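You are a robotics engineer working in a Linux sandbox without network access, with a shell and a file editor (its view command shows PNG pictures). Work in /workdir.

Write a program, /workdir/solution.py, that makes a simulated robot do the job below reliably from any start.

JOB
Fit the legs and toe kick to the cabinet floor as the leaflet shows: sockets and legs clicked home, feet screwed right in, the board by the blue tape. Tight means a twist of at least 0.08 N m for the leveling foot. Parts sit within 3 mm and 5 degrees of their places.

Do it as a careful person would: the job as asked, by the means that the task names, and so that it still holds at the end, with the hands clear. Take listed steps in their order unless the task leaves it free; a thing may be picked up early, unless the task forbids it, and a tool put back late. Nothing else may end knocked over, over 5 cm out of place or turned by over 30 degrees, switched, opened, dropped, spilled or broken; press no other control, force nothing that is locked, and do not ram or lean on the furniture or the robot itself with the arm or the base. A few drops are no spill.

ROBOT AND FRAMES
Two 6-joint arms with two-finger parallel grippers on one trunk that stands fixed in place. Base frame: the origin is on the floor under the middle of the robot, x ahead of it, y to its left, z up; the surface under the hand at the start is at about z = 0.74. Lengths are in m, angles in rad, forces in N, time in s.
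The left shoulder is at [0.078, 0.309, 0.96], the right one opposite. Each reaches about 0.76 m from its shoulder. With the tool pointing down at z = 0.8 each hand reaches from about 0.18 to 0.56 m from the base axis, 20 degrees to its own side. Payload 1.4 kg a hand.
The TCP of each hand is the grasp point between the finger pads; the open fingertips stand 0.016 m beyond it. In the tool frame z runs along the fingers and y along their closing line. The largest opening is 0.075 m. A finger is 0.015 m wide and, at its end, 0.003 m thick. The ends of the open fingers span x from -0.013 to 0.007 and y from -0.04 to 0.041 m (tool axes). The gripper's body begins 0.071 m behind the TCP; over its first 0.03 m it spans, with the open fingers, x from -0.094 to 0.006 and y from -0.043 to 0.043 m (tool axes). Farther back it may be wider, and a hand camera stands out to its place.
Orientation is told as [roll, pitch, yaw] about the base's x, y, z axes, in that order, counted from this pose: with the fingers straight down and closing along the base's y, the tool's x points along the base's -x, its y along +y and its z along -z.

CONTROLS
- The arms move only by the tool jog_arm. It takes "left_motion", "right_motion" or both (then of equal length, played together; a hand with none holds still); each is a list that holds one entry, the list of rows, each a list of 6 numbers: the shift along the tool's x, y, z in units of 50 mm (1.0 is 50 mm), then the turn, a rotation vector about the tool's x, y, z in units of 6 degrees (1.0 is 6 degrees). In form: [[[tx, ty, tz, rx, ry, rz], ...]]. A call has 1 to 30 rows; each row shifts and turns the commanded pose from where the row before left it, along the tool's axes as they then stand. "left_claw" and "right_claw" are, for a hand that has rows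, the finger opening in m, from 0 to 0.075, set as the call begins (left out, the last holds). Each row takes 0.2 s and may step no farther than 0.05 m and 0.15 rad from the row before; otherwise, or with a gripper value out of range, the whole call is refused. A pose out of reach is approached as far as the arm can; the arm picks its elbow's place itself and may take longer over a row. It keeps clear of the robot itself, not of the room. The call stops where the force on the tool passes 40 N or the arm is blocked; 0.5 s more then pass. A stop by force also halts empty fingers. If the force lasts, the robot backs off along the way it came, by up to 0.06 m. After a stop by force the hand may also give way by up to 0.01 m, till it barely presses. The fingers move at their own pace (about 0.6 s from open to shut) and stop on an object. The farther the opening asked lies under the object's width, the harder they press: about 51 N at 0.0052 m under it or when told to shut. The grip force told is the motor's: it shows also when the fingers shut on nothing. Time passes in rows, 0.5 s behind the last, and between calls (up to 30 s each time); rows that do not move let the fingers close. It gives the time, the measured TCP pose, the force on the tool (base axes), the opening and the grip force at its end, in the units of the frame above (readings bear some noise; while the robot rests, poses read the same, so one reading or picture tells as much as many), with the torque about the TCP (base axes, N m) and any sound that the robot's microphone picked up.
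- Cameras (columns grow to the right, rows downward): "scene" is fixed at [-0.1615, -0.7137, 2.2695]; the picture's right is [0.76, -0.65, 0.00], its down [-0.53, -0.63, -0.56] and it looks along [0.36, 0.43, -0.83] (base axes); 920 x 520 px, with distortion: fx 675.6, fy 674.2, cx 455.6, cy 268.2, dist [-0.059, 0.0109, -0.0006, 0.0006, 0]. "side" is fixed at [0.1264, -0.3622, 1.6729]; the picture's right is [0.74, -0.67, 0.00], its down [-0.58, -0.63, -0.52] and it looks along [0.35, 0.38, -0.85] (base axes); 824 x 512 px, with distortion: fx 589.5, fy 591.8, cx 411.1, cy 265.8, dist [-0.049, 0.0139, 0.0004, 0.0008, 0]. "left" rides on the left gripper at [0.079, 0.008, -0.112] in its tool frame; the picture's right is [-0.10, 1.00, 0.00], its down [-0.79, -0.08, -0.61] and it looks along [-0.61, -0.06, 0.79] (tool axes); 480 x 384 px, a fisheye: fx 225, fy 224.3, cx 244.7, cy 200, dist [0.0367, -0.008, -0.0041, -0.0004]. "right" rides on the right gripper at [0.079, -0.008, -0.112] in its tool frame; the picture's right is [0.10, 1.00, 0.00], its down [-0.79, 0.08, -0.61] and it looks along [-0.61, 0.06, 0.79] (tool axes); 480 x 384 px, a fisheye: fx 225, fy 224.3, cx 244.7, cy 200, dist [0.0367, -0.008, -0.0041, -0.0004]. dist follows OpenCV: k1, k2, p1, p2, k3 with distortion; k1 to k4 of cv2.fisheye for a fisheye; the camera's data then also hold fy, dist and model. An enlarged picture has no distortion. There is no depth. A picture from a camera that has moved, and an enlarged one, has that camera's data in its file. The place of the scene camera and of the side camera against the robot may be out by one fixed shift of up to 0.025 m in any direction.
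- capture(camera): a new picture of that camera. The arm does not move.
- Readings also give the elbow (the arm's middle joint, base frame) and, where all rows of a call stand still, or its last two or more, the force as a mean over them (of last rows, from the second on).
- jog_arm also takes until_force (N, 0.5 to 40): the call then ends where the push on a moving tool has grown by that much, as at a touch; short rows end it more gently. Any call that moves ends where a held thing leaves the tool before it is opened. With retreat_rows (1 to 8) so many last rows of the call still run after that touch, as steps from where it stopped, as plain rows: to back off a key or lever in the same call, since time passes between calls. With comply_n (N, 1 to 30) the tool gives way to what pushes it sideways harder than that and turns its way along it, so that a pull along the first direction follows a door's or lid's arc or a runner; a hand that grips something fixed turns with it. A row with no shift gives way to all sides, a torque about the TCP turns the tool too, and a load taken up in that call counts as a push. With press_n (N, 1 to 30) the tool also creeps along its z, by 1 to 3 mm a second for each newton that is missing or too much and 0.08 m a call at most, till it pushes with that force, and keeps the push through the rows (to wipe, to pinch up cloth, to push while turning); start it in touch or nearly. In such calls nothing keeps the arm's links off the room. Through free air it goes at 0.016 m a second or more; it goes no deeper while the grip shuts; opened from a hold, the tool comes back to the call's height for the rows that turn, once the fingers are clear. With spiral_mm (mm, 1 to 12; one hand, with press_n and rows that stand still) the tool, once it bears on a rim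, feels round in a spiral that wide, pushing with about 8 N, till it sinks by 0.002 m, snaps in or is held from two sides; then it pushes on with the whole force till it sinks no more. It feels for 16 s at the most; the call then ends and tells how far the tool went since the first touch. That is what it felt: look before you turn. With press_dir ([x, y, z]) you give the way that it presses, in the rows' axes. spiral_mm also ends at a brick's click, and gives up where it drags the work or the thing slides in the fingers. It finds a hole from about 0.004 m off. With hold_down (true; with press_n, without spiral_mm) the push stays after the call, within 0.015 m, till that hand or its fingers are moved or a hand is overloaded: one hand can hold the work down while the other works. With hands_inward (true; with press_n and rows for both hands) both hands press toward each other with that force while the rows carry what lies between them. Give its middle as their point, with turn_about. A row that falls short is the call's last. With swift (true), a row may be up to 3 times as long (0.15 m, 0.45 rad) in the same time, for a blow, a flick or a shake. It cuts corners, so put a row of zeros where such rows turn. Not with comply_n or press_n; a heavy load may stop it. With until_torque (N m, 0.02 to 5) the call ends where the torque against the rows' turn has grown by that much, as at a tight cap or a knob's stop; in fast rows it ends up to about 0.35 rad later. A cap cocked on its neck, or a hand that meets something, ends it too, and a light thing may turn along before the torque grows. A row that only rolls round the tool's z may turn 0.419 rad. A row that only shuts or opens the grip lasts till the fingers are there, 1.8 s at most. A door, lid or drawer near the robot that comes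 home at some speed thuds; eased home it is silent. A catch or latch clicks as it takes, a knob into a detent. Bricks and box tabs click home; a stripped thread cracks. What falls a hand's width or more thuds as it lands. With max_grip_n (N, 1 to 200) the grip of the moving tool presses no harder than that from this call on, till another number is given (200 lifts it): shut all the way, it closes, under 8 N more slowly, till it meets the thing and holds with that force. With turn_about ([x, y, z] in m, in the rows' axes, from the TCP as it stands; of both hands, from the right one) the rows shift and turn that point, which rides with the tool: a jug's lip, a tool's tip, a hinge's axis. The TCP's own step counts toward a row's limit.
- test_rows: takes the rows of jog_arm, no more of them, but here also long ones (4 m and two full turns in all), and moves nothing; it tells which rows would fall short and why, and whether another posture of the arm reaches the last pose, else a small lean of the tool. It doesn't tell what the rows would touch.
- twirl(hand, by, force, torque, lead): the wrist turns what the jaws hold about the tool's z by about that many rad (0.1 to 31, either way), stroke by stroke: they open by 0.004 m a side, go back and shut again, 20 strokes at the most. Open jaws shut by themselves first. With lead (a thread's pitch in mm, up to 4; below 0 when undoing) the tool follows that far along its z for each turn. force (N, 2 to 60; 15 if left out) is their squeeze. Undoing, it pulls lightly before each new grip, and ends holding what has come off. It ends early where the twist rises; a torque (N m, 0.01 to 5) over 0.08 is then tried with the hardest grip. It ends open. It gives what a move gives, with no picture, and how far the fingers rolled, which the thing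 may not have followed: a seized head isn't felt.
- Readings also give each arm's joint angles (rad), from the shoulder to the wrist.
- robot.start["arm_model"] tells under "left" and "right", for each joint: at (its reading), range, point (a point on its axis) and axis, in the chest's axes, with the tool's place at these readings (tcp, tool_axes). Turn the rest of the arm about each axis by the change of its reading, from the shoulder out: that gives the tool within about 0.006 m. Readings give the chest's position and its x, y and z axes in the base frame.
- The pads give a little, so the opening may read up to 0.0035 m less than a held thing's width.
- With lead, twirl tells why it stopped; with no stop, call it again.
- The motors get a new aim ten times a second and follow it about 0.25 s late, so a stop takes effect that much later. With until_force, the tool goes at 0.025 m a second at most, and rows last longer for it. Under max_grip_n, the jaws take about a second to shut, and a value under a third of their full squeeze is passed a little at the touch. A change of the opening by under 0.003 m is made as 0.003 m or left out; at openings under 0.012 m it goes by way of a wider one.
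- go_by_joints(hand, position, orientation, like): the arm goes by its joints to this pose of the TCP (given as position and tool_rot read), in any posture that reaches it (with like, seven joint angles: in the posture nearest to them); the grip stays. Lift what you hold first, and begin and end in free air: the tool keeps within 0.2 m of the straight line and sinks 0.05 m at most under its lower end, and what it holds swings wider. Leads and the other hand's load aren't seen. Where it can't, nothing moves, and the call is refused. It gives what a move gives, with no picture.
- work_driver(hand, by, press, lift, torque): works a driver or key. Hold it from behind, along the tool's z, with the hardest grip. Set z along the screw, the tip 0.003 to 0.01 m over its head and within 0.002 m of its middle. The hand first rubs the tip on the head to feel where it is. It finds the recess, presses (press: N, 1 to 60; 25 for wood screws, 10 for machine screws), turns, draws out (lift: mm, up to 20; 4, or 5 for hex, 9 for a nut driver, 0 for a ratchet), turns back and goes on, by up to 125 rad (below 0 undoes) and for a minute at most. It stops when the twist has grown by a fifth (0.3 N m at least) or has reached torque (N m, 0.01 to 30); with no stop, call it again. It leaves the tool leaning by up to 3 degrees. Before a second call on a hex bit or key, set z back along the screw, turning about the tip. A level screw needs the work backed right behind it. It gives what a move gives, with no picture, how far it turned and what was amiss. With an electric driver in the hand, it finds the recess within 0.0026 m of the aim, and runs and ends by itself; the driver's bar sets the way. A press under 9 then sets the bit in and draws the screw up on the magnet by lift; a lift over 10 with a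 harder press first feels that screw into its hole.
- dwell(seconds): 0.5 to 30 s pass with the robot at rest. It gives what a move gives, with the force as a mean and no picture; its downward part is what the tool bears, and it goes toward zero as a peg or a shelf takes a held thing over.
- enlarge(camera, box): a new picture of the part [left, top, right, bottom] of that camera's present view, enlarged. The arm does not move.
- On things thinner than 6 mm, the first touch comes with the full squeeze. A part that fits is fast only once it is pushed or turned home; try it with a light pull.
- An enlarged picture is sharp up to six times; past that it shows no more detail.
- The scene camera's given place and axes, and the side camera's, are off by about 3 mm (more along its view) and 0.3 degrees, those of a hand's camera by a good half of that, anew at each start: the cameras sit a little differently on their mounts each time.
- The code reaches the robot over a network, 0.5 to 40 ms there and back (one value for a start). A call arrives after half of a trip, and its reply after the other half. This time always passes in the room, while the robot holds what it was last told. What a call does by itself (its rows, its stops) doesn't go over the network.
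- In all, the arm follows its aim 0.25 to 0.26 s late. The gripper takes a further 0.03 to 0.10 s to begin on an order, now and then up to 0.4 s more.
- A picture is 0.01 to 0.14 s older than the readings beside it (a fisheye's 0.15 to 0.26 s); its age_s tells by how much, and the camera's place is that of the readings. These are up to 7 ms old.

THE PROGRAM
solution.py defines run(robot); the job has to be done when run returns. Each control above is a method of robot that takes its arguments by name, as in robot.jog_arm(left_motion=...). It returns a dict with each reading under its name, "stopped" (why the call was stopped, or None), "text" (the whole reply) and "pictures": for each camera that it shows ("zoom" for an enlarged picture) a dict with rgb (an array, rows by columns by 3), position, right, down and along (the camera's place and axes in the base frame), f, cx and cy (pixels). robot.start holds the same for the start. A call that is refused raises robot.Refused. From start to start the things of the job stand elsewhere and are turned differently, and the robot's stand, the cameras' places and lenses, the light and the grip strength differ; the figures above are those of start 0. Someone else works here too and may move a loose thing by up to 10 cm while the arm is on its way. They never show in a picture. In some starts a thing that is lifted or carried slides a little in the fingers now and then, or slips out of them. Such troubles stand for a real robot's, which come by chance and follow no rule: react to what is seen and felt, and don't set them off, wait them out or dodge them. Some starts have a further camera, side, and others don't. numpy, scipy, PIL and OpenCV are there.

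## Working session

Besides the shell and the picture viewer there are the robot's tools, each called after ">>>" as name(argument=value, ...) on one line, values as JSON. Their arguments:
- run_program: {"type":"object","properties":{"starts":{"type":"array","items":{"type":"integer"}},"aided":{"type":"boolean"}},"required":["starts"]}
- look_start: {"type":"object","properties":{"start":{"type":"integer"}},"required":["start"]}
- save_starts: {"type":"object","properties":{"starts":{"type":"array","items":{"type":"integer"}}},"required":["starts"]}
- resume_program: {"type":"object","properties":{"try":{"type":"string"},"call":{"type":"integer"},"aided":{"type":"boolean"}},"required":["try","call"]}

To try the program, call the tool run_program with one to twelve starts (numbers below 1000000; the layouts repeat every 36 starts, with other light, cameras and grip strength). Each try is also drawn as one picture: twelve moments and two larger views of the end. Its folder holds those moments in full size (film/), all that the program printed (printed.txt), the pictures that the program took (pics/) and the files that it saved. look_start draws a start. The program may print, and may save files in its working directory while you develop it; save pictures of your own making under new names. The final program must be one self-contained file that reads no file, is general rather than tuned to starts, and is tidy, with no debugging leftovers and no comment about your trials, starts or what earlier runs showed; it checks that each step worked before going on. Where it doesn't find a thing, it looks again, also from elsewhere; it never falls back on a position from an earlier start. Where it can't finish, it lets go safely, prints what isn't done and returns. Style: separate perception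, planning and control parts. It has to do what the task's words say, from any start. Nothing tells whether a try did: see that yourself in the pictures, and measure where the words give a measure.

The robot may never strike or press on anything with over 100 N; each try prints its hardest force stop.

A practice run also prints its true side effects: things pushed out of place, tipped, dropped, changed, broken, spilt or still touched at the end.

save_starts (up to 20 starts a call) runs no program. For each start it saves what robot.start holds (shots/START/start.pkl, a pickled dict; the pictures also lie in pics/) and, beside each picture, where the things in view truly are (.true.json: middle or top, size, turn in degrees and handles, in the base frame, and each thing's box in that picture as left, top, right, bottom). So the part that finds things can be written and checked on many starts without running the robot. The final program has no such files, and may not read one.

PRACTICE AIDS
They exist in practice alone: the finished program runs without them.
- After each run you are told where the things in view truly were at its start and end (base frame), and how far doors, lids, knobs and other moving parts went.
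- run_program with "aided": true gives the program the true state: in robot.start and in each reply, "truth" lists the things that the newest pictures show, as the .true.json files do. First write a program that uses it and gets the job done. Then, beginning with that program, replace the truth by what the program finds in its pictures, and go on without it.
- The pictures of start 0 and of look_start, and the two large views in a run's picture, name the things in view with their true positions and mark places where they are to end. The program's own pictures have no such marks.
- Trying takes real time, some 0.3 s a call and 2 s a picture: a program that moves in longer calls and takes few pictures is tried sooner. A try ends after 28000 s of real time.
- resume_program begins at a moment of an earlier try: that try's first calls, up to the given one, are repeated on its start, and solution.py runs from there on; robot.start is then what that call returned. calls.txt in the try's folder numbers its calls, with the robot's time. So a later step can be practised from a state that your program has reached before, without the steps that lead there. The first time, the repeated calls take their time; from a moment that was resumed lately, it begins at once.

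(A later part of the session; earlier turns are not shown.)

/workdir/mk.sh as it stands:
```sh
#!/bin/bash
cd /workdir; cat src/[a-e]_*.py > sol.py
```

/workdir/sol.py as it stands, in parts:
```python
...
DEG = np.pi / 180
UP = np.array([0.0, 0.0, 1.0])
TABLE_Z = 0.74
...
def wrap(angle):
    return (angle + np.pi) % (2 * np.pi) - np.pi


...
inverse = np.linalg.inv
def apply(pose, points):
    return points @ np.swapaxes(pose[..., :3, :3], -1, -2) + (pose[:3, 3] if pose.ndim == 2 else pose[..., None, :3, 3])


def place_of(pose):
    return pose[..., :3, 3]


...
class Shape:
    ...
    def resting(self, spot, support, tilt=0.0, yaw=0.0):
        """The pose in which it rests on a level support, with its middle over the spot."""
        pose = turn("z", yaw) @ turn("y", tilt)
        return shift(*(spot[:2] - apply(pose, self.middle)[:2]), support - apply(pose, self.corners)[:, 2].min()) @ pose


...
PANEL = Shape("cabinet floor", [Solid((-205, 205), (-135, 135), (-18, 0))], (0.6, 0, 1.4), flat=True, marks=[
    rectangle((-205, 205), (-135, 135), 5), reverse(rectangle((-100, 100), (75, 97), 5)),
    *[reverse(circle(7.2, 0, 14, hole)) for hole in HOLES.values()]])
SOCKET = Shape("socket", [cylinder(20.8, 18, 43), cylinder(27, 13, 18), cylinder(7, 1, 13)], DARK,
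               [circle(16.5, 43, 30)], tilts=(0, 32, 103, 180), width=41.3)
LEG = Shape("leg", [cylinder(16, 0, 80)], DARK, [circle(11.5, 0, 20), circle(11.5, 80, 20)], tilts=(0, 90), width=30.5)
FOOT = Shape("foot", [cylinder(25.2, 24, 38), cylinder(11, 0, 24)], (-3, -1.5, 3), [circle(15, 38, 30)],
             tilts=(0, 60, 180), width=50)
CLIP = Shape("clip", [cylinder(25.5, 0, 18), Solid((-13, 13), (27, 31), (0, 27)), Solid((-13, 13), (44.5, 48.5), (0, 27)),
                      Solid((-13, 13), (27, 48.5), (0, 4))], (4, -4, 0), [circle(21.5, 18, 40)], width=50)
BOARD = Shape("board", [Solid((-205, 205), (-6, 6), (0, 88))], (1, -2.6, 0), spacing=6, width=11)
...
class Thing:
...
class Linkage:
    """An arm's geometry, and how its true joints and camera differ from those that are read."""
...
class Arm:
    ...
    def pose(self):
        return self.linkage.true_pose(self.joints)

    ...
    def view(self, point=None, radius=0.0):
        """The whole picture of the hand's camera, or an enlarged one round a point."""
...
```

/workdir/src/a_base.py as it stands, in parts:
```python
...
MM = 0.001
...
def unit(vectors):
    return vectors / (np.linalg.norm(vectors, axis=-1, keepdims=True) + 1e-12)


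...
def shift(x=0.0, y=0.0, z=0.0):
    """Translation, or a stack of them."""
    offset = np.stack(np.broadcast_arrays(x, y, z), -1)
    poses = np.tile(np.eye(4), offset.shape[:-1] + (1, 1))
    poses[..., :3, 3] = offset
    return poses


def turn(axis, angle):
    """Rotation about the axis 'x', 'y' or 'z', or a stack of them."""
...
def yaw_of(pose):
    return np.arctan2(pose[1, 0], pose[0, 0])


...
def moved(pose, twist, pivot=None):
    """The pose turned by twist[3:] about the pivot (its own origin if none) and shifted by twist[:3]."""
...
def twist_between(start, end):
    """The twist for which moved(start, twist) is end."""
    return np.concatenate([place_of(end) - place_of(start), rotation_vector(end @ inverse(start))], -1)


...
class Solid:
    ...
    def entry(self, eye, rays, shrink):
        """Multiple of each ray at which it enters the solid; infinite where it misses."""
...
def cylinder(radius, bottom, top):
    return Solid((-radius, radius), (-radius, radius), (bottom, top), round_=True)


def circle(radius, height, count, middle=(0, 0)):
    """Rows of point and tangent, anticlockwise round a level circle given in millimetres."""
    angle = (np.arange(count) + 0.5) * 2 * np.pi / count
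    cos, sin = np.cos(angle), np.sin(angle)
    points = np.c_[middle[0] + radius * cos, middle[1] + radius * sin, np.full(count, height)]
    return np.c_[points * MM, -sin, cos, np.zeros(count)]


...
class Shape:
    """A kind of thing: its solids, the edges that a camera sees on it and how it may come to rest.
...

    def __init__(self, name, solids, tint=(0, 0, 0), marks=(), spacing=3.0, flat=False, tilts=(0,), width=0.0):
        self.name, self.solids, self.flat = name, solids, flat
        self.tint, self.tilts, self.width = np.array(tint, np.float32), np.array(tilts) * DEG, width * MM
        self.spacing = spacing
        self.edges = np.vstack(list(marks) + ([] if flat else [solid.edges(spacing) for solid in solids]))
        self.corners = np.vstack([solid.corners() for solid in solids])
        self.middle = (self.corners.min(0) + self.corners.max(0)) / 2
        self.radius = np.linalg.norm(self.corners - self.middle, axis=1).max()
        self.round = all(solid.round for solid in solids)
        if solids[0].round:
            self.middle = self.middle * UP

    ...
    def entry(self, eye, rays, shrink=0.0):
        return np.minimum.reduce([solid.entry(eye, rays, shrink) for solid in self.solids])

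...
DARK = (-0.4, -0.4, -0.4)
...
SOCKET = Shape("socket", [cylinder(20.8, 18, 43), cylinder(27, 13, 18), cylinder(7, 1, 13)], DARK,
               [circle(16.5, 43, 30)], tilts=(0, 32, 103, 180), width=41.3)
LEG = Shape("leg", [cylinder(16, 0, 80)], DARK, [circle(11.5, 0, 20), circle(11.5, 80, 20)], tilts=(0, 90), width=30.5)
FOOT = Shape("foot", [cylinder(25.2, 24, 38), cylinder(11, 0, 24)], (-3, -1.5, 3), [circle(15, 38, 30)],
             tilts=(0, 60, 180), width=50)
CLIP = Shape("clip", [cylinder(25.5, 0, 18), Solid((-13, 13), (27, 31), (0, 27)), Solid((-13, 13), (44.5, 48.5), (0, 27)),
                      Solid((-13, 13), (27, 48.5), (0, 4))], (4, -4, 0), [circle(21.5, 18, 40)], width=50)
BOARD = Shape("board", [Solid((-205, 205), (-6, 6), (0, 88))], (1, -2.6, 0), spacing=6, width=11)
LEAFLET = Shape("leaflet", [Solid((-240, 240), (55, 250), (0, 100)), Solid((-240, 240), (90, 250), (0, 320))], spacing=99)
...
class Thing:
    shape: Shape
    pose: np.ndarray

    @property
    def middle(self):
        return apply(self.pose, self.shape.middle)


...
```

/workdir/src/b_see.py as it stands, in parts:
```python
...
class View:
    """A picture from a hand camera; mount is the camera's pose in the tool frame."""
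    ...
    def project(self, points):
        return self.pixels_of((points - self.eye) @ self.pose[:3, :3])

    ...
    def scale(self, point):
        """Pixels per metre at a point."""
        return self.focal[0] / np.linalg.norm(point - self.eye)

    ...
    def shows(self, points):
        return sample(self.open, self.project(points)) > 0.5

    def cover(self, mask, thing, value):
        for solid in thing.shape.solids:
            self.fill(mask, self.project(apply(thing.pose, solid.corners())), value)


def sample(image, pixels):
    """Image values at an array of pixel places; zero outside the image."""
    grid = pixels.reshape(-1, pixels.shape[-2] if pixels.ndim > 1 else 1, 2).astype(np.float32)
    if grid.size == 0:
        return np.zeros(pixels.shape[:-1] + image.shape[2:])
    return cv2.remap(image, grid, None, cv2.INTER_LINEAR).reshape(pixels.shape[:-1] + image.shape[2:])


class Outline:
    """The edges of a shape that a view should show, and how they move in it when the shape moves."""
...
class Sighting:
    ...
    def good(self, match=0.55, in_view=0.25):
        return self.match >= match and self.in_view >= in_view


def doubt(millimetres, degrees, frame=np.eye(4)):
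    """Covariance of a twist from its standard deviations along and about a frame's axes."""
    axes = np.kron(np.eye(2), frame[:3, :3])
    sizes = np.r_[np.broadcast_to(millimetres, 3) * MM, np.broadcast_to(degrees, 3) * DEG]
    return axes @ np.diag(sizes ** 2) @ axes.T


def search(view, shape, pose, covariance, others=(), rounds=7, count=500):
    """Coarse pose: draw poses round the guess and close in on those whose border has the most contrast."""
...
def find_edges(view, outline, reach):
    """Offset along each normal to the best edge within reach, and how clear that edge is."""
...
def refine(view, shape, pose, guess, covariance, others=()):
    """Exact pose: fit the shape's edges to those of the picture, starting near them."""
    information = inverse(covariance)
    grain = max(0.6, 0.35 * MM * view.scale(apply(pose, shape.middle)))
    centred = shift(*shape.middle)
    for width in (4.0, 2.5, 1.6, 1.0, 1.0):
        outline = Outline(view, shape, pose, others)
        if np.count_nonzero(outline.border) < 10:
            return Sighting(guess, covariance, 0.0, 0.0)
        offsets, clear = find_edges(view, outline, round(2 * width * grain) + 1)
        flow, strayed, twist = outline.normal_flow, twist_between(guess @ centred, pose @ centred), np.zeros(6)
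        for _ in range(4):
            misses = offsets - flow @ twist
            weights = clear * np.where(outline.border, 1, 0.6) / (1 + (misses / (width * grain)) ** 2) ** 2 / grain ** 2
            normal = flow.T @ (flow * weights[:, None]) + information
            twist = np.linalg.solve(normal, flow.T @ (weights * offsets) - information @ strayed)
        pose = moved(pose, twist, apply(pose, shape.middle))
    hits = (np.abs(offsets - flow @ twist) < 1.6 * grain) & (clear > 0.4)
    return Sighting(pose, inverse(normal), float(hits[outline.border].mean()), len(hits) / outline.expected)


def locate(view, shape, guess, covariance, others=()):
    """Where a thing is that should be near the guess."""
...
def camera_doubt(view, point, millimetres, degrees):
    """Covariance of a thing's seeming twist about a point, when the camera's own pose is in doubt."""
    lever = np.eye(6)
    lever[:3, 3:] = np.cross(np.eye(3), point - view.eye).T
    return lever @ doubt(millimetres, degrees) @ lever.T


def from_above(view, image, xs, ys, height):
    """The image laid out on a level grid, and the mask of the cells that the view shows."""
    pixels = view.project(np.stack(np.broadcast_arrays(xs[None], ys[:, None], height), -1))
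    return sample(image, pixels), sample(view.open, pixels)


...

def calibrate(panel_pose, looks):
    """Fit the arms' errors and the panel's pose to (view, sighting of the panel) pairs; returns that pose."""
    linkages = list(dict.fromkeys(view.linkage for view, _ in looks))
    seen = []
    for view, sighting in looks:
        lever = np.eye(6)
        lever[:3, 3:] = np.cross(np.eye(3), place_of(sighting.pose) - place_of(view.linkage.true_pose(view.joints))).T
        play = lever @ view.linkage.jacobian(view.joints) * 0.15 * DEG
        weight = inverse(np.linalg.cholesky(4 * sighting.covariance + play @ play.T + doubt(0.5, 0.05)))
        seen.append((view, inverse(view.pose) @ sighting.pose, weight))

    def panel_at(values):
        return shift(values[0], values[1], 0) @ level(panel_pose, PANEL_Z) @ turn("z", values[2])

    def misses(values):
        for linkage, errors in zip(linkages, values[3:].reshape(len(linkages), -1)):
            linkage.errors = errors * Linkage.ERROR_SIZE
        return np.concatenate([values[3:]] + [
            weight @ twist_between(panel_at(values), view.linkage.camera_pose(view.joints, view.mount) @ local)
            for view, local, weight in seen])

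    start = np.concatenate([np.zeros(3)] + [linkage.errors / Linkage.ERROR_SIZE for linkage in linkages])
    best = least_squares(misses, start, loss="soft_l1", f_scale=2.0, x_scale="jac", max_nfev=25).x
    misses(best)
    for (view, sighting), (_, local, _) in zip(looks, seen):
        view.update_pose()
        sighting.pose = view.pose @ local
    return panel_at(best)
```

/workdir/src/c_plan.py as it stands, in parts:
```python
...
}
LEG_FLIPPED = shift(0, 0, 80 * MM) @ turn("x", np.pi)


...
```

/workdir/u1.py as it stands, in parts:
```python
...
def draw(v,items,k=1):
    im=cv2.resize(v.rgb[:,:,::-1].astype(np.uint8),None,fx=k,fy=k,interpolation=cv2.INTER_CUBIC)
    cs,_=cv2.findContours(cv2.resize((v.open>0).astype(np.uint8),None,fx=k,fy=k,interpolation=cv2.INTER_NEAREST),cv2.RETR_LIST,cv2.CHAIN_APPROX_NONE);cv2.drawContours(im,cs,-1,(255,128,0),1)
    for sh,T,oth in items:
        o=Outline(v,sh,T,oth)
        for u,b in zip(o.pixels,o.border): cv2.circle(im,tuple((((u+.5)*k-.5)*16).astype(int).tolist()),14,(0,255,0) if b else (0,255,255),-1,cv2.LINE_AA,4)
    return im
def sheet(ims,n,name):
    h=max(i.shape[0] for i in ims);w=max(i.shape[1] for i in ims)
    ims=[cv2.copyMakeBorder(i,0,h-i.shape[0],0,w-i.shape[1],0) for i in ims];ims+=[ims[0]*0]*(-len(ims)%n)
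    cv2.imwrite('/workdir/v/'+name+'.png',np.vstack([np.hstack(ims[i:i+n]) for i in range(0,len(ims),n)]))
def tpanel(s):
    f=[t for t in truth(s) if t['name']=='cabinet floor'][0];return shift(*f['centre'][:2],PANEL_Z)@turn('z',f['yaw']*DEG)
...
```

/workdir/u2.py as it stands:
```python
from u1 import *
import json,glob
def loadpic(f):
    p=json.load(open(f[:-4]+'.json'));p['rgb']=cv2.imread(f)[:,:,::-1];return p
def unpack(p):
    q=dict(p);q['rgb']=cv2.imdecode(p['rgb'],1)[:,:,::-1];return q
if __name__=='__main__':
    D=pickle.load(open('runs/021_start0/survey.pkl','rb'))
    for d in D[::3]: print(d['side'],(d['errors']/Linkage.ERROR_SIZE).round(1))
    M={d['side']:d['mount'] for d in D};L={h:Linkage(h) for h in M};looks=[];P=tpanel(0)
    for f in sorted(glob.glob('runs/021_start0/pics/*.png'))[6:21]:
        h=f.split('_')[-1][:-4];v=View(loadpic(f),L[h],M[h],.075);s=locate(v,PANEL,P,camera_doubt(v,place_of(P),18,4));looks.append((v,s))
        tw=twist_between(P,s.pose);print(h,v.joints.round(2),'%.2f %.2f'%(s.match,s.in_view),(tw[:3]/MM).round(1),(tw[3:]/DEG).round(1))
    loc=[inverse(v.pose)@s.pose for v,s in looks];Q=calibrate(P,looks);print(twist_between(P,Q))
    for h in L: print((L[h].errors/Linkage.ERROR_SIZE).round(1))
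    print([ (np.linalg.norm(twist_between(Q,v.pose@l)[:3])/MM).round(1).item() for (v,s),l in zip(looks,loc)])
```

```bash
cd /workdir && cat > u3.py <<'E'
from u2 import *
SH={'leg socket':SOCKET,'cabinet leg':LEG,'leveling foot':FOOT,'toe kick clip':CLIP,'toe kick board':BOARD}
def survey(s,run='022'):
    out=[]
    for d in pickle.load(open(f'runs/{run}_start{s}/survey.pkl','rb')):
        L=Linkage(d['side']);L.errors=d['errors'];v=View(unpack(d['pic']),L,d['mount'],d['width'])
        out.append((d,v,[(View(unpack(p),L,d['mount'],d['width']),t) for p,t in d['zooms']]))
    return out
STARTS=[0,5,7,19,23,26,28,34]
if __name__=='__main__':
    ims=[]
    for s in (7,23,34):
        S=survey(s);ims+=[S[i][1].rgb[:300,:,::-1].astype(np.uint8) for i in(0,1,2,4)]
    sheet(ims,4,'a')
E
python u3.py
```

```text
(no output)
```

View /workdir/v/a.png

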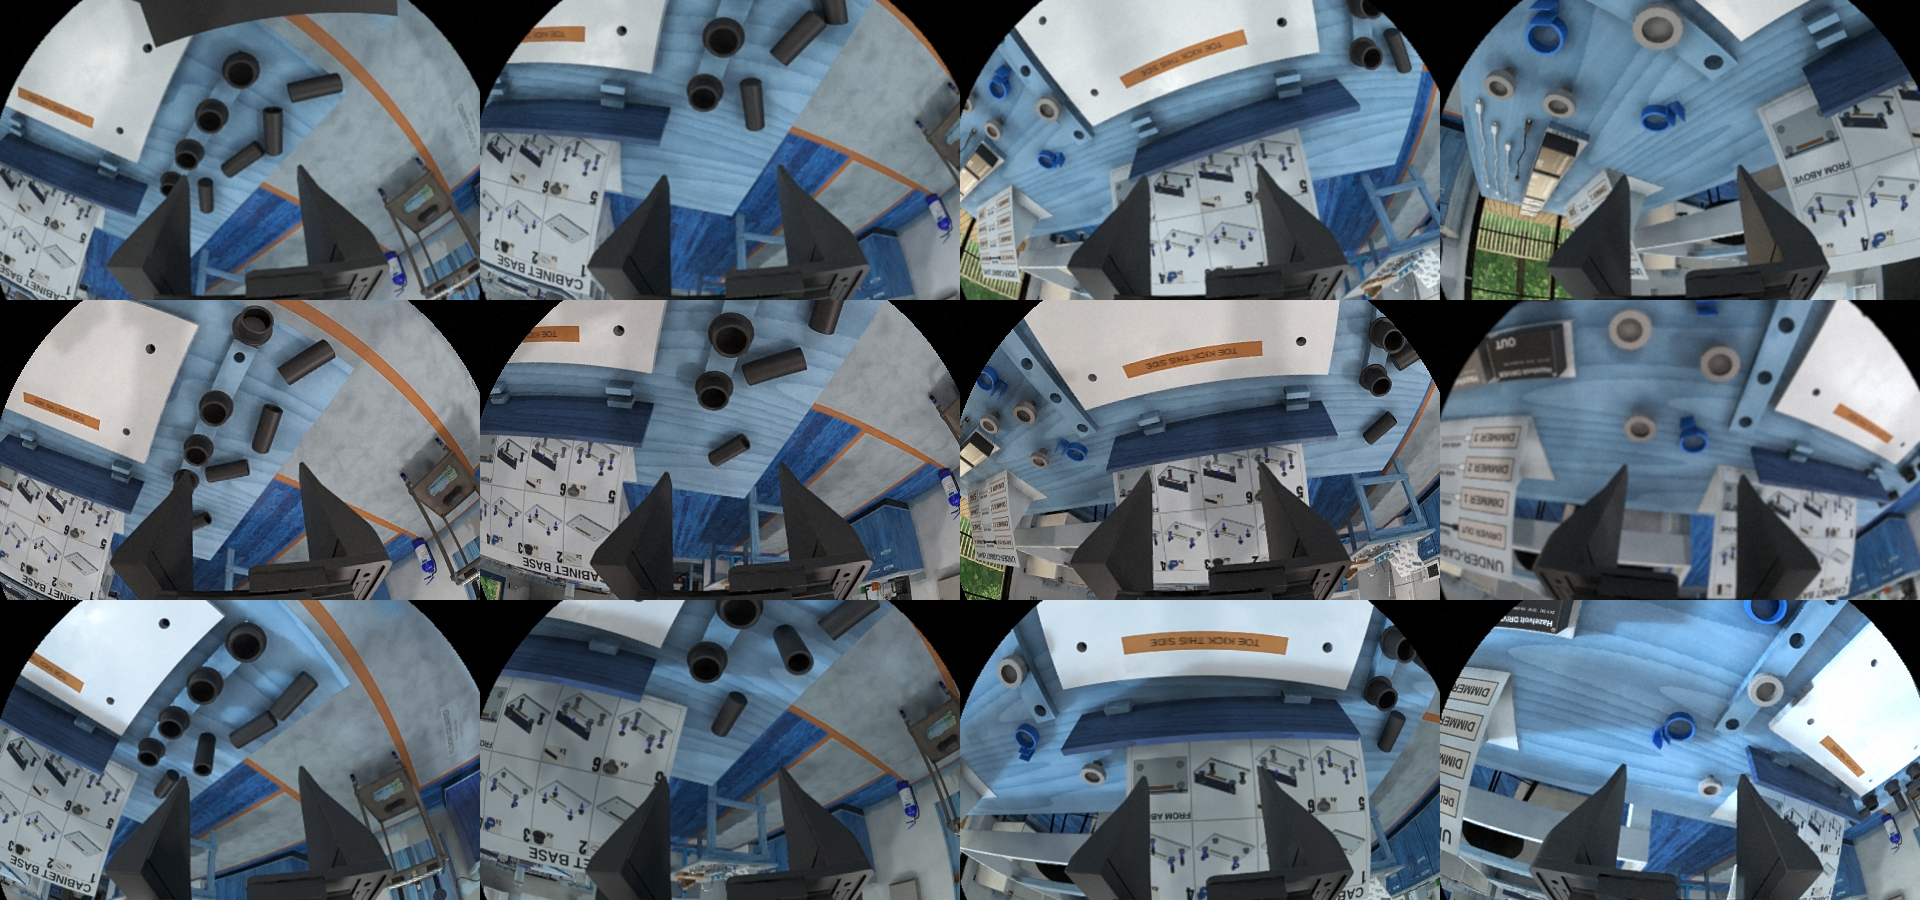

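```bash
cd /workdir && sed -i "s/cv2.imdecode(p\['rgb'\],1)\[:,:,::-1\]/cv2.imdecode(p['rgb'],1)/" u2.py && cat > u4.py <<'E'
from u3 import *
def guess_of(t,d,s):
    sh=SH[t['name']];M=d['panel']@inverse(tpanel(s))
    ys=[t['yaw']*DEG] if sh is CLIP or t['tilt']<10 else np.arange(12)*30*DEG
    return sh,[M@sh.resting(np.array(t['centre']),TABLE_Z,min(sh.tilts,key=lambda a:abs(a-t['tilt']*DEG)),y) for y in ys]
if __name__=='__main__':
    ims={k:[] for k in SH.values()};col={k:[] for k in SH.values()}
    for s in STARTS:
        for d,v,Z in survey(s):
            for z,t in Z:
                sh,gs=guess_of(t,d,s)
                r=max([locate(z,sh,g,camera_doubt(z,place_of(g),5,.8)+doubt((4,4,1),(1,1,15))) for g in gs[:1 if len(gs)==1 else 12 if sh is not LEG else 6]],key=lambda r:r.match)
                m=np.zeros((480,480),np.uint8);z.cover(m,Thing(sh,r.pose),1);inn=cv2.erode(m,np.ones((9,9)))>0;out=(cv2.dilate(m,np.ones((81,81)))>0)&(cv2.dilate(m,np.ones((21,21)))==0)
                if inn.any(): col[sh].append(np.r_[np.median(z.log[inn],0)-np.median(z.log[out],0),r.match,r.in_view,np.median(z.log[out],0)])
                u=z.project(apply(r.pose,sh.middle));k=z.scale(place_of(r.pose))*.055;im=draw(z,[(sh,r.pose,())],2)
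                im=cv2.resize(cv2.getRectSubPix(im,(int(4*k),int(4*k)),(float(2*u[0]),float(2*u[1]))),(300,300),interpolation=cv2.INTER_AREA);cv2.putText(im,'%d %.2f'%(s,r.match),(3,20),0,.7,(255,255,255),2);ims[sh].append((r.match,im))
    out=[]
    for k in list(SH.values())[:4]:
        print(k.name,len(col[k]));print(np.percentile(col[k],[5,50,95],axis=0).round(2))
        a=sorted(ims[k],key=lambda x:x[0]);out+=[a[i][1] for i in(0,1,len(a)//4,len(a)//2,-1)]
    sheet(out,5,'a')
E
time python u4.py
```

```text
socket 40
[[-1.4  -1.3  -1.2   0.68  0.92  4.64  4.48  4.22]
 [-1.24 -1.11 -0.91  0.83  1.    4.98  4.79  4.52]
 [-1.08 -0.94 -0.77  0.92  1.    5.15  4.98  4.73]]
leg 45
[[-1.25 -1.17 -1.    0.75  1.    4.77  4.6   4.35]
 [-0.88 -0.73 -0.5   0.91  1.    5.01  4.86  4.6 ]
 [-0.7  -0.55 -0.3   0.99  1.    5.15  5.01  4.77]]
foot 47
[[-0.43 -0.26  0.02  0.48  0.97  4.84  4.66  4.41]
 [-0.19 -0.01  0.26  0.63  1.    5.08  4.92  4.62]
 [-0.03  0.18  0.45  0.81  1.    5.31  5.12  4.86]]
clip 20
[[-0.42 -0.83 -1.26  0.64  0.97  5.04  4.86  4.62]
 [-0.36 -0.63 -0.96  0.73  1.    5.17  5.01  4.72]
 [-0.27 -0.49 -0.53  0.81  1.    5.36  5.2   4.92]]
real	0m22.177s
user	0m43.363s
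sys	0m0.226s
```

View /workdir/v/a.png

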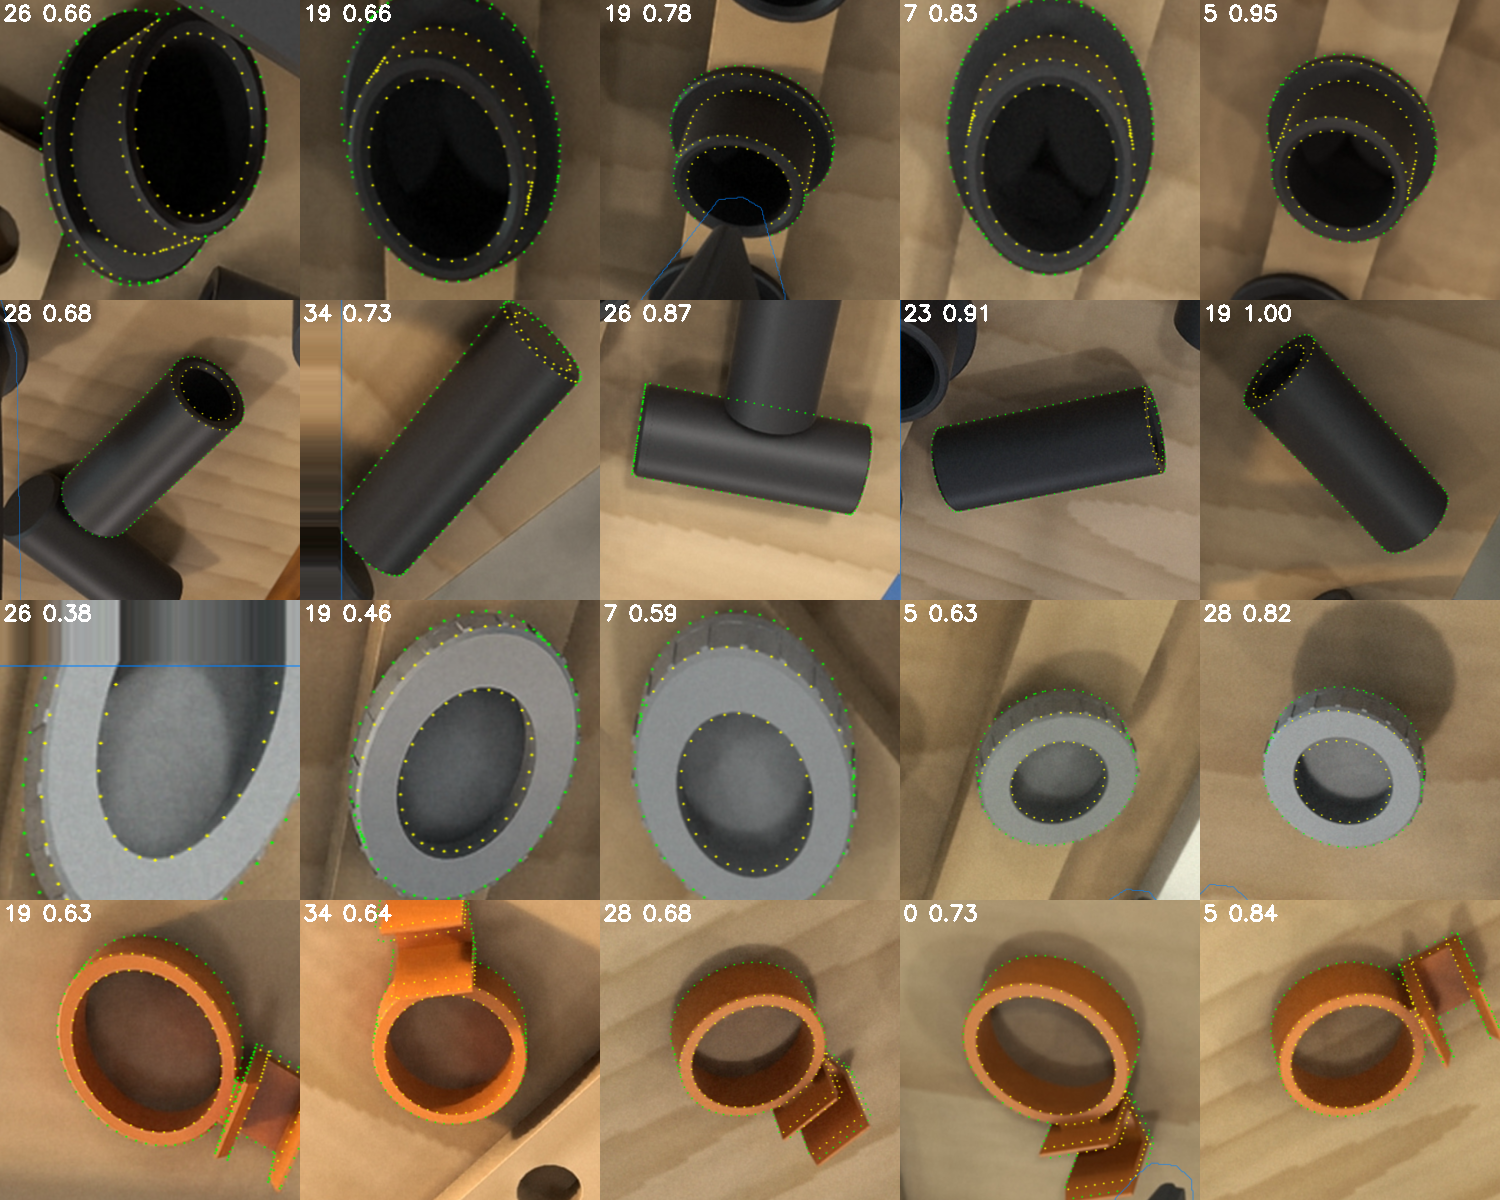

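```bash
cd /workdir && cat > u5.py <<'E'
from u4 import *
ims=[]
for s in STARTS:
    for d,v,Z in survey(s):
        for z,t in Z:
            sh,gs=guess_of(t,d,s)
            if sh is not LEG or t['tilt']<10: continue
            r=max([locate(z,sh,g,camera_doubt(z,place_of(g),5,.8)+doubt((4,4,1),(1,1,15))) for g in gs[:6]],key=lambda r:r.match)
            e=apply(inverse(r.pose),z.eye);end=np.array([0,0,.08 if e[2]>.04 else 0]);c=(abs(e[2]-.04)-.04)/np.linalg.norm(e-end)
            u=z.project(apply(r.pose,end));k=z.scale(place_of(r.pose))*.03
            im=cv2.resize(cv2.getRectSubPix((255*(z.rgb[:,:,::-1]/255)**.6).astype(np.uint8),(int(2*k),int(2*k)),(float(u[0]),float(u[1]))),(200,200),interpolation=cv2.INTER_CUBIC)
            ax=r.pose[:3,2]*(1 if e[2]>.04 else -1)
            cv2.putText(im,'%d %.2f %d'%(s,c,wrap(np.arctan2(ax[1],ax[0])-t['yaw']*DEG)/DEG),(3,15),0,.5,(255,255,255),1);ims.append((c,im))
sheet([i for c,i in sorted(ims,key=lambda x:-x[0])][:32],8,'a')
E
python u5.py
```

```text
(no output)
```

View /workdir/v/a.png

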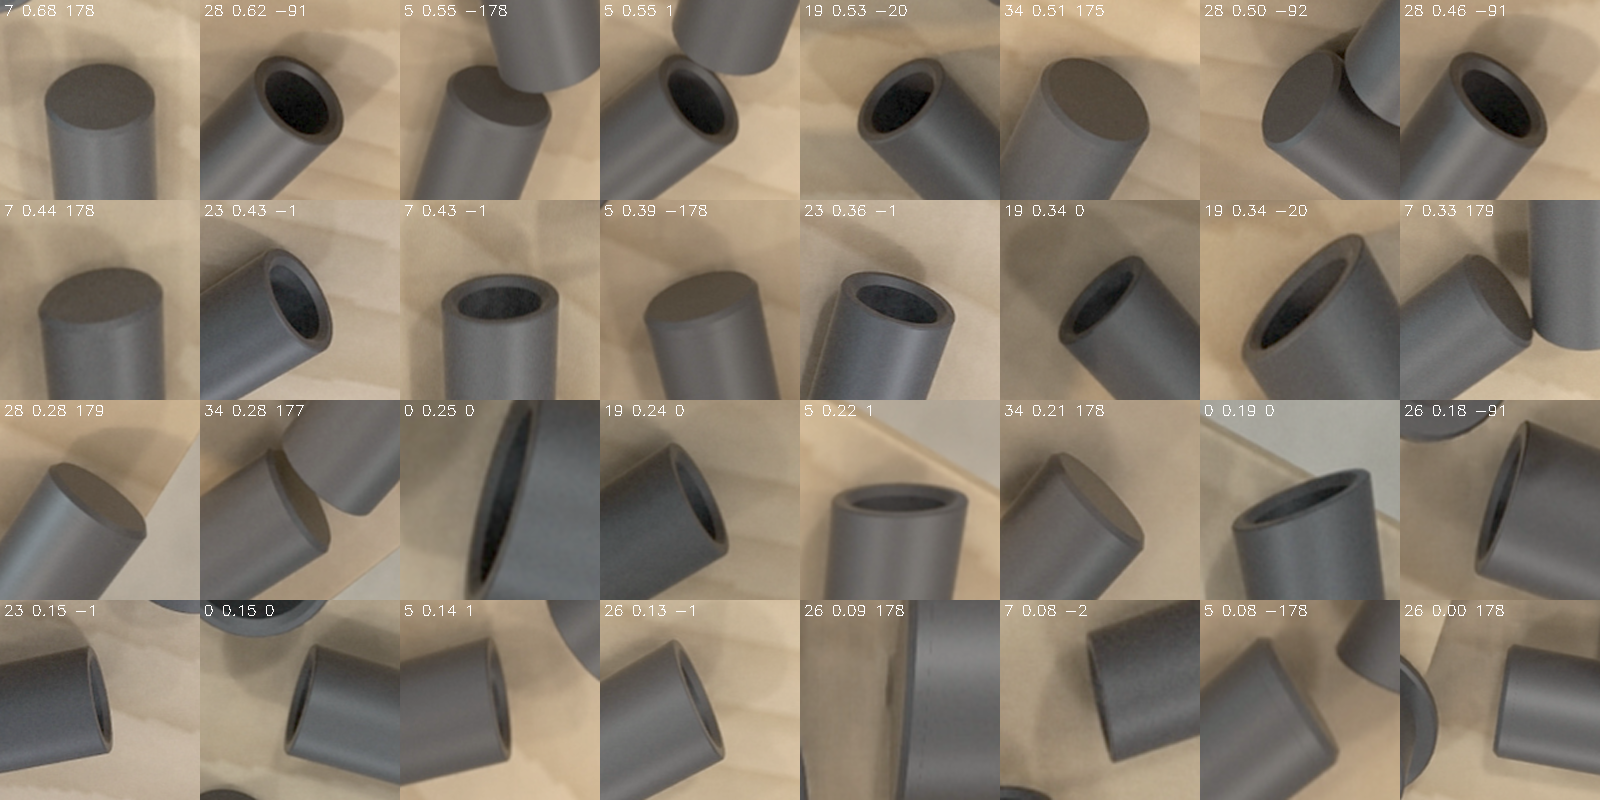

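```bash
cd /workdir && python - <<'E'
s=open('src/a_base.py').read()
s=s.replace('''LEG = Shape("leg", [cylinder(16, 0, 80)], DARK, [circle(11.5, 0, 20), circle(11.5, 80, 20)], tilts=(0, 90), width=30.5)''',
'''LEG = Shape("leg", [cylinder(16, 1, 79)], DARK, tilts=(0, 90))  # its upper end is the open one
LEG_FLIPPED = shift(0, 0, 80 * MM) @ turn("x", np.pi)''')
s=s.replace(", width=41.3)",")").replace("tilts=(0, 60, 180), width=50)","tilts=(0, 60, 180))").replace("[circle(21.5, 18, 40)], width=50)","[circle(21.5, 18, 40)], tilts=(0, 180))").replace("spacing=6, width=11)","spacing=6)")
s=s.replace("tilts=(0,), width=0.0):","tilts=(0,)):").replace("self.tint, self.tilts, self.width = np.array(tint, np.float32), np.array(tilts) * DEG, width * MM\n        self.spacing = spacing","self.tint, self.tilts, self.spacing = np.array(tint, np.float32), np.array(tilts) * DEG, spacing")
s=s.replace('''    shape: Shape
    pose: np.ndarray
''','''    shape: Shape
    pose: np.ndarray
    ends_known: bool = True  # false for a leg that may lie the other way round
''')
open('src/a_base.py','w').write(s)
s=open('src/c_plan.py').read()
s=s.replace('LEG_FLIPPED = shift(0, 0, 80 * MM) @ turn("x", np.pi)\n','')
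open('src/c_plan.py','w').write(s)
s=open('src/b_see.py').read()
s=s.replace("return Sighting(pose, inverse(normal), float(hits[outline.border].mean()), len(hits) / outline.expected)",
"return Sighting(pose, inverse(normal), max(hits[outline.border].mean(), hits.mean()), len(hits) / outline.expected)")
s=s.replace('''

def calibrate(''','''

def blobs(view, shape, middle, span, known):
    """Places within span of the middle where something of a shape's colour stands out, the clearest first."""
    cell, height = 4 * MM, TABLE_Z + 22 * MM
    xs, ys = (np.arange(centre - span, centre + span, cell) for centre in middle[:2])
    unknown = np.ones(view.open.shape, np.uint8)
    for thing in known:
        view.cover(unknown, thing, 0)
    tinted, shown = from_above(view, view.log @ shape.tint, xs, ys, height)
    weight = shown * from_above(view, cv2.erode(unknown, np.ones((5, 5))).astype(np.float32), xs, ys, height)[0]

    def mean(size):
        return cv2.GaussianBlur(tinted * weight, (0, 0), size / cell) / (cv2.GaussianBlur(weight, (0, 0), size / cell) + 0.05)

    response = (mean(13 * MM) - mean(45 * MM)) * cv2.GaussianBlur(weight, (0, 0), 8 * MM / cell)
    rows, columns = np.nonzero((response > 0.2) & (response == cv2.dilate(response, np.ones((9, 9)))))
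    order = np.argsort(-response[rows, columns])
    return [np.array([xs[column], ys[row], height]) for row, column in zip(rows[order], columns[order])]


def identify(view, shapes, spot, support, others):
    """Which of the shapes rests near the spot, and how; None if none of them does."""
    trials = []
    for shape in shapes:
        for tilt in shape.tilts:
            count = 1 if shape.round and abs(np.sin(tilt)) < 0.1 else 8
            for yaw in np.arange(count) * (1 if shape is LEG else 2) * np.pi / count:
                guess = shape.resting(spot, support, tilt, yaw)
                unsure = camera_doubt(view, spot, 3, 0.6) + doubt((11, 11, 1), (1.5, 1.5, 18))
                pose, score = search(view, shape, guess, unsure, others, rounds=5, count=240)
                trials.append((score, shape, tilt, pose, moved(guess, twist_between(guess, pose) * [1, 1, 0, 0, 0, 1])))
    found = []
    for _, shape, tilt, pose, guess in sorted(trials, key=lambda trial: -trial[0])[:5]:
        unsure = camera_doubt(view, spot, 3, 0.6) + doubt((6, 6, 1), (2, 2, 10))
        sighting = refine(view, shape, search(view, shape, pose, unsure / 4, others, count=300)[0], guess, unsure, others)
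        if sighting.good(0.55, 0.55) and stands_out(view, shape, sighting.pose, others):
            found.append((sighting.match + 0.04 * (tilt == 0), Thing(shape, sighting.pose, shape is not LEG)))
    return max(found, key=lambda item: item[0])[1] if found else None


def stands_out(view, shape, pose, others):
    """Whether the inside of a shape's outline has that shape's colour."""
    outline = Outline(view, shape, pose, others)
    pixels, across = outline.pixels[outline.border], outline.normals[outline.border] * 2 * MM * view.scale(place_of(pose))
    inner, outer = sample(view.log, pixels - across), sample(view.log, pixels + across)
    darker = np.median((outer - inner).mean(1))
    return np.median((inner - outer) @ shape.tint) > 0.35 and (shape is not FOOT or darker < 0.65)


def tell_ends(view, leg, others):
    """Turn a leg's pose over if the end that faces the camera is not the one that it was taken for."""
    upper = apply(inverse(leg.pose), view.eye)[2] > 40 * MM
    end = (leg.pose if upper else leg.pose @ LEG_FLIPPED) @ shift(0, 0, 80 * MM)
    bore = apply(end, np.vstack([circle(radius, 0, 12)[:, :3] for radius in (3, 6, 8.5)]))
    rim = apply(end, circle(13.3, 0, 24)[:, :3])
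    hidden = any(np.isfinite(thing.shape.entry(apply(inverse(thing.pose), view.eye), (bore - view.eye) @ thing.pose[:3, :3])
                             .clip(max=1) < 1).all() and (thing.shape.entry(apply(inverse(thing.pose), view.eye),
                             (bore - view.eye) @ thing.pose[:3, :3]) < 1).mean() > 0.3 for thing in others)
    if hidden or unit(view.eye - place_of(end)) @ end[:3, 2] < 0.25 or not view.shows(np.vstack([bore, rim])).all():
        return None
    grey = view.log.mean(2)
    depth = np.median(sample(grey, view.project(rim))) - np.percentile(sample(grey, view.project(bore)), 30)
    return depth, upper


def calibrate(''')
open('src/b_see.py','w').write(s)
E
./mk.sh; cat > u6.py <<'E'
from u4 import *
tot=0;bad=[];t0=time.time();ends=[];miss=[]
for s in STARTS:
    for d,v,Z in survey(s):
        M=d['panel']@inverse(tpanel(s));c=apply(d['panel'],np.array([*d['spot'],0]))
        if d['spot'][0]==0: continue
        line=[]
        for sh in ([SOCKET] if d['spot'][0]<0 else [FOOT,CLIP]):
            B=blobs(v,sh,c,.24,[]);T=[(z,t) for z,t in Z if (SH[t['name']].tint==sh.tint).all()]
            for z,t in T:
                p=apply(M,np.array(t['centre']));ds=[np.linalg.norm((b-p)[:2]) for b in B];k=int(np.argmin(ds));line.append('%d:%.0f'%(k,ds[k]/MM))
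                if ds[k]>.035: miss.append((s,t['name'],t['centre']));continue
                r=identify(z,[SOCKET,LEG] if sh is SOCKET else [sh],B[k],TABLE_Z,[]);tot+=1
                tilt=np.arccos(r.pose[2,2])/DEG if r else 0
                if r is None or r.shape is not SH[t['name']] or np.linalg.norm(r.middle-p)>.025 or abs(tilt-t['tilt'])>12 or (sh is CLIP and abs(wrap(yaw_of(inverse(M)@r.pose)-t['yaw']*DEG))>.2):
                    print('BAD',s,t['name'],t['tilt'],r and (r.shape.name,round(tilt),((r.middle-p)/MM).round()));bad.append(draw(z,[(r.shape,r.pose,())] if r else []))
                elif r.shape is LEG:
                    e=tell_ends(z,r,[])
                    if e: ends.append(round(float(e[0]),2))
            line.append('/%d'%len(B))
        if s in(0,23): print(s,d['spot'],*line)
print(tot,len(bad),time.time()-t0,miss);print(sorted(ends))
if bad: sheet([cv2.resize(b,(320,320)) for b in bad[:12]],6,'a')
E
OMP_NUM_THREADS=1 python u6.py
```

```text
BAD 0 leg socket 3 ('socket', 177, array([  3.,   4., -13.]))
0 (-0.33, -0.05) 2:6 8:10 1:11 7:18 0:12 4:52 /10
0 (-0.33, 0.18) 6:19 2:14 1:38 0:17 3:19 /13
BAD 0 leveling foot 0 ('foot', 62, array([4., 2., 9.]))
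0 (0.35, -0.05) 1:5 2:7 5:11 /14 1:18 0:15 /6
BAD 0 leveling foot 0 ('foot', 60, array([ 9., -6.,  1.]))
0 (0.35, 0.18) 3:5 1:13 2:7 /10 0:15 /2
BAD 7 leveling foot 0 ('foot', 61, array([16., -1.,  2.]))
BAD 7 toe kick clip 0 ('clip', 1, array([ 7., -9., -3.]))
BAD 7 leveling foot 0 None
BAD 19 leveling foot 0 None
23 (-0.33, -0.05) 2:14 5:10 0:6 6:30 1:11 4:21 /11
23 (-0.33, 0.18) 1:9 5:15 0:13 2:31 /12
23 (0.35, -0.05) 2:8 1:13 5:14 /14 0:20 /7
BAD 23 leveling foot 0 None
23 (0.35, 0.18) 2:6 3:10 0:13 /11 1:13 /6
BAD 26 leg socket 0 ('socket', 179, array([ -4.,   5., -15.]))
BAD 26 leveling foot 0 None
BAD 26 leveling foot 0 ('foot', 64, array([14., -1.,  2.]))
BAD 28 leveling foot 0 None
BAD 34 leveling foot 0 None
140 13 39.43659067153931 [(0, 'cabinet leg', [0.533, 0.456, 0.78]), (0, 'cabinet leg', [0.533, 0.456, 0.78]), (5, 'cabinet leg', [0.514, 0.489, 0.756]), (5, 'cabinet leg', [0.617, 0.482, 0.756]), (7, 'cabinet leg', [0.127, 0.66, 0.756]), (19, 'cabinet leg', [0.513, 0.477, 0.756]), (26, 'cabinet leg', [0.305, 0.407, 0.756]), (26, 'leveling foot', [0.307, -0.198, 0.759]), (28, 'cabinet leg', [0.654, 0.468, 0.756]), (28, 'cabinet leg', [0.654, 0.468, 0.756]), (34, 'cabinet leg', [0.372, 0.65, 0.756])]
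[-0.01, 0.02, 0.02, 0.03, 0.04, 0.49, 0.56, 0.56, 0.58, 0.6, 0.63, 1.52, 1.59, 1.6, 1.65]
```

View /workdir/v/a.png

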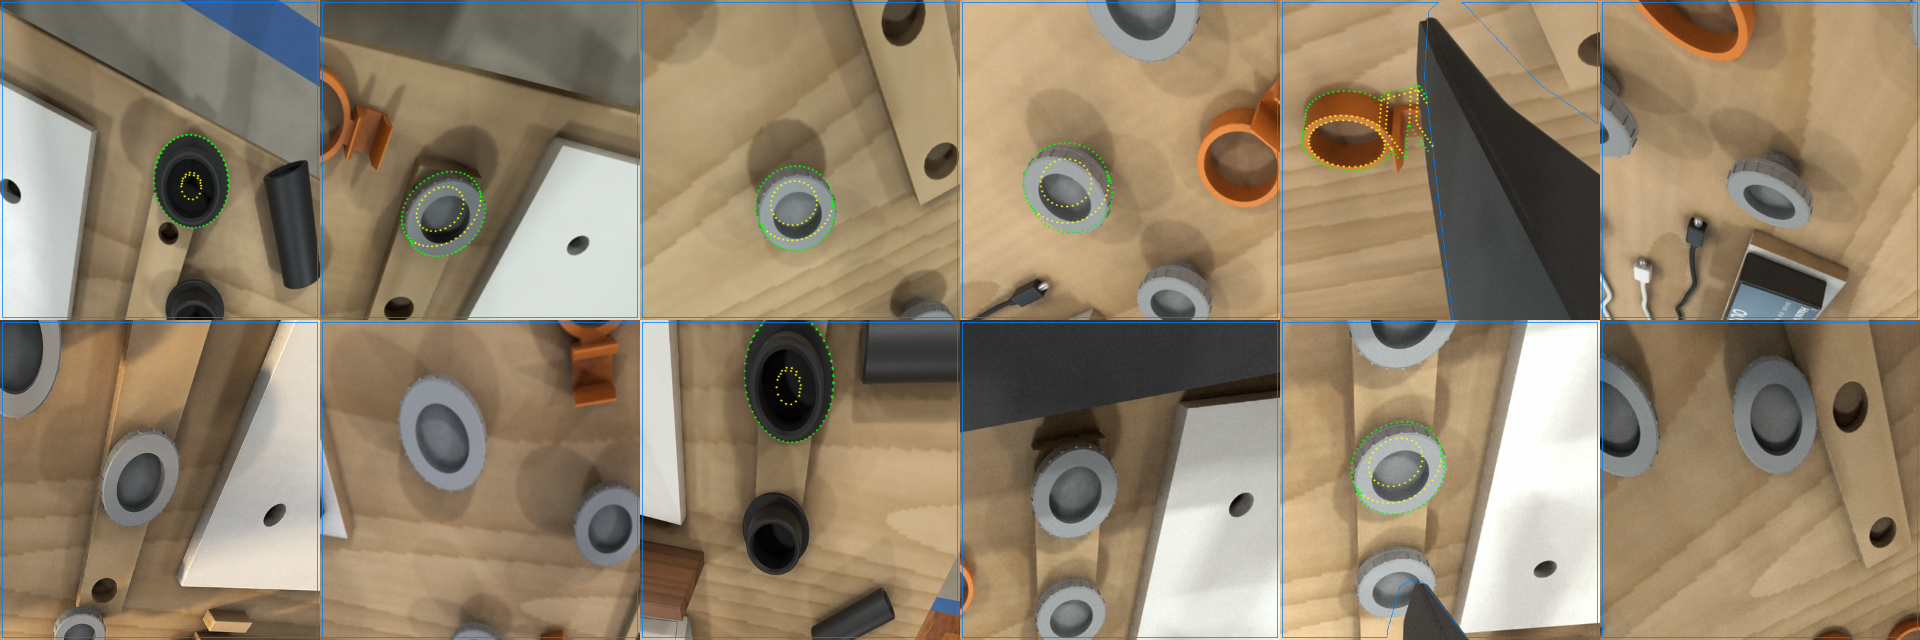

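```bash
cd /workdir && cat > u7.py <<'E'
from u4 import *
from collections import defaultdict
acc=defaultdict(list)
for s in STARTS:
    for d,v,Z in survey(s):
        P=locate(v,PANEL,d['panel'],camera_doubt(v,place_of(d['panel']),6,1))
        if np.sqrt(P.covariance[3,3]+P.covariance[4,4])>.25*DEG: continue
        M=tpanel(s)@inverse(P.pose)
        for z,t in Z:
            z.pose=M@z.pose;z.eye=place_of(z.pose);sh,gs=guess_of(t,dict(panel=tpanel(s)),s)
            if t['tilt'] not in(0,90): continue
            if sh is SOCKET: gs=[shift(0,0,.0015)@g for g in gs]
            r=max([locate(z,sh,g,doubt((3,3,.5),(.3,.3,15))) for g in gs[:6]],key=lambda r:r.match)
            o=Outline(z,sh,r.pose);off,cl=find_edges(z,o,5)
            for p,tg,a,b,f,c,n in zip(o.points,o.tangents,o.across,o.border,off,cl,o.normals):
                if c<.4: continue
                rad=np.hypot(*p[:2]);P3=apply(r.pose,p)
                def sens(dv): return (z.project(P3+r.pose[:3,:3]@dv*MM)-z.project(P3))@n
                if sh is CLIP and rad>.026:
                    ax=int(np.argmax(abs(tg)));key=(sh.name,'xyz'[ax],*[abs(round(float(x)/MM,1)) for i,x in enumerate(p) if i!=ax])
                    acc[key].append([sens(np.eye(3)[i]*(np.sign(p[i]) or 1)) for i in range(3) if i!=ax]+[f])
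                else:
                    key=(sh.name,round(float(rad/MM),1),'flank' if abs(tg[2])>.5 else round(float(p[2]/MM)))
                    acc[key].append([sens(unit(p*[1,1,0])),sens(UP),f])
for k in sorted(acc,key=str):
    a=np.array(acc[k])
    if len(a)<60: continue
    x=least_squares(lambda x:np.r_[a[:,:2]@x-a[:,2],x*.5],[0,0],loss='cauchy',f_scale=.5).x
    print(k,len(a),x.round(2),'mad %.2f'%np.median(abs(a[:,:2]@x-a[:,2])))
E
OMP_NUM_THREADS=1 python u7.py
```

```text
('clip', 'x', 31.0, 27.0) 60 [-0.56 -0.38] mad 0.67
('clip', 'y', 13.0, 4.0) 66 [-0.09 -0.27] mad 0.53
('clip', 'z', 13.0, 27.0) 104 [-0.53 -0.14] mad 1.34
('clip', 'z', 13.0, 31.0) 79 [-0.39 -0.01] mad 1.20
('clip', 'z', 13.0, 44.5) 112 [ 0.09 -0.  ] mad 0.62
('clip', 'z', 13.0, 48.5) 79 [ 0.   -0.09] mad 0.42
('clip', 21.5, 18) 320 [0.01 0.25] mad 0.19
('clip', 25.5, 'flank') 77 [-0.  0.] mad 0.52
('clip', 25.5, 0) 193 [0.02 0.05] mad 0.23
('clip', 25.5, 18) 400 [-0.04 -0.28] mad 0.37
('foot', 11.0, 0) 71 [-0.31  1.55] mad 0.85
('foot', 15.0, 38) 749 [0.78 0.93] mad 0.33
('foot', 25.2, 'flank') 193 [0.22 0.  ] mad 1.06
('foot', 25.2, 24) 612 [0.07 1.28] mad 0.76
('foot', 25.2, 38) 1226 [ 0.11 -0.05] mad 0.54
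('leg', 16.0, 'flank') 300 [-0.07  0.  ] mad 0.13
('leg', 16.0, 1) 154 [ 0.03 -0.07] mad 0.32
('leg', 16.0, 79) 97 [0.03 0.31] mad 0.31
('socket', 16.5, 43) 141 [-0.08 -0.87] mad 0.11
('socket', 20.8, 'flank') 80 [0.28 0.  ] mad 0.28
('socket', 20.8, 18) 104 [0.26 0.93] mad 0.38
('socket', 20.8, 43) 201 [ 0.15 -0.04] mad 0.19
('socket', 27.0, 13) 137 [-0.12  1.07] mad 0.26
('socket', 27.0, 18) 196 [ 0.   -0.16] mad 0.32
```

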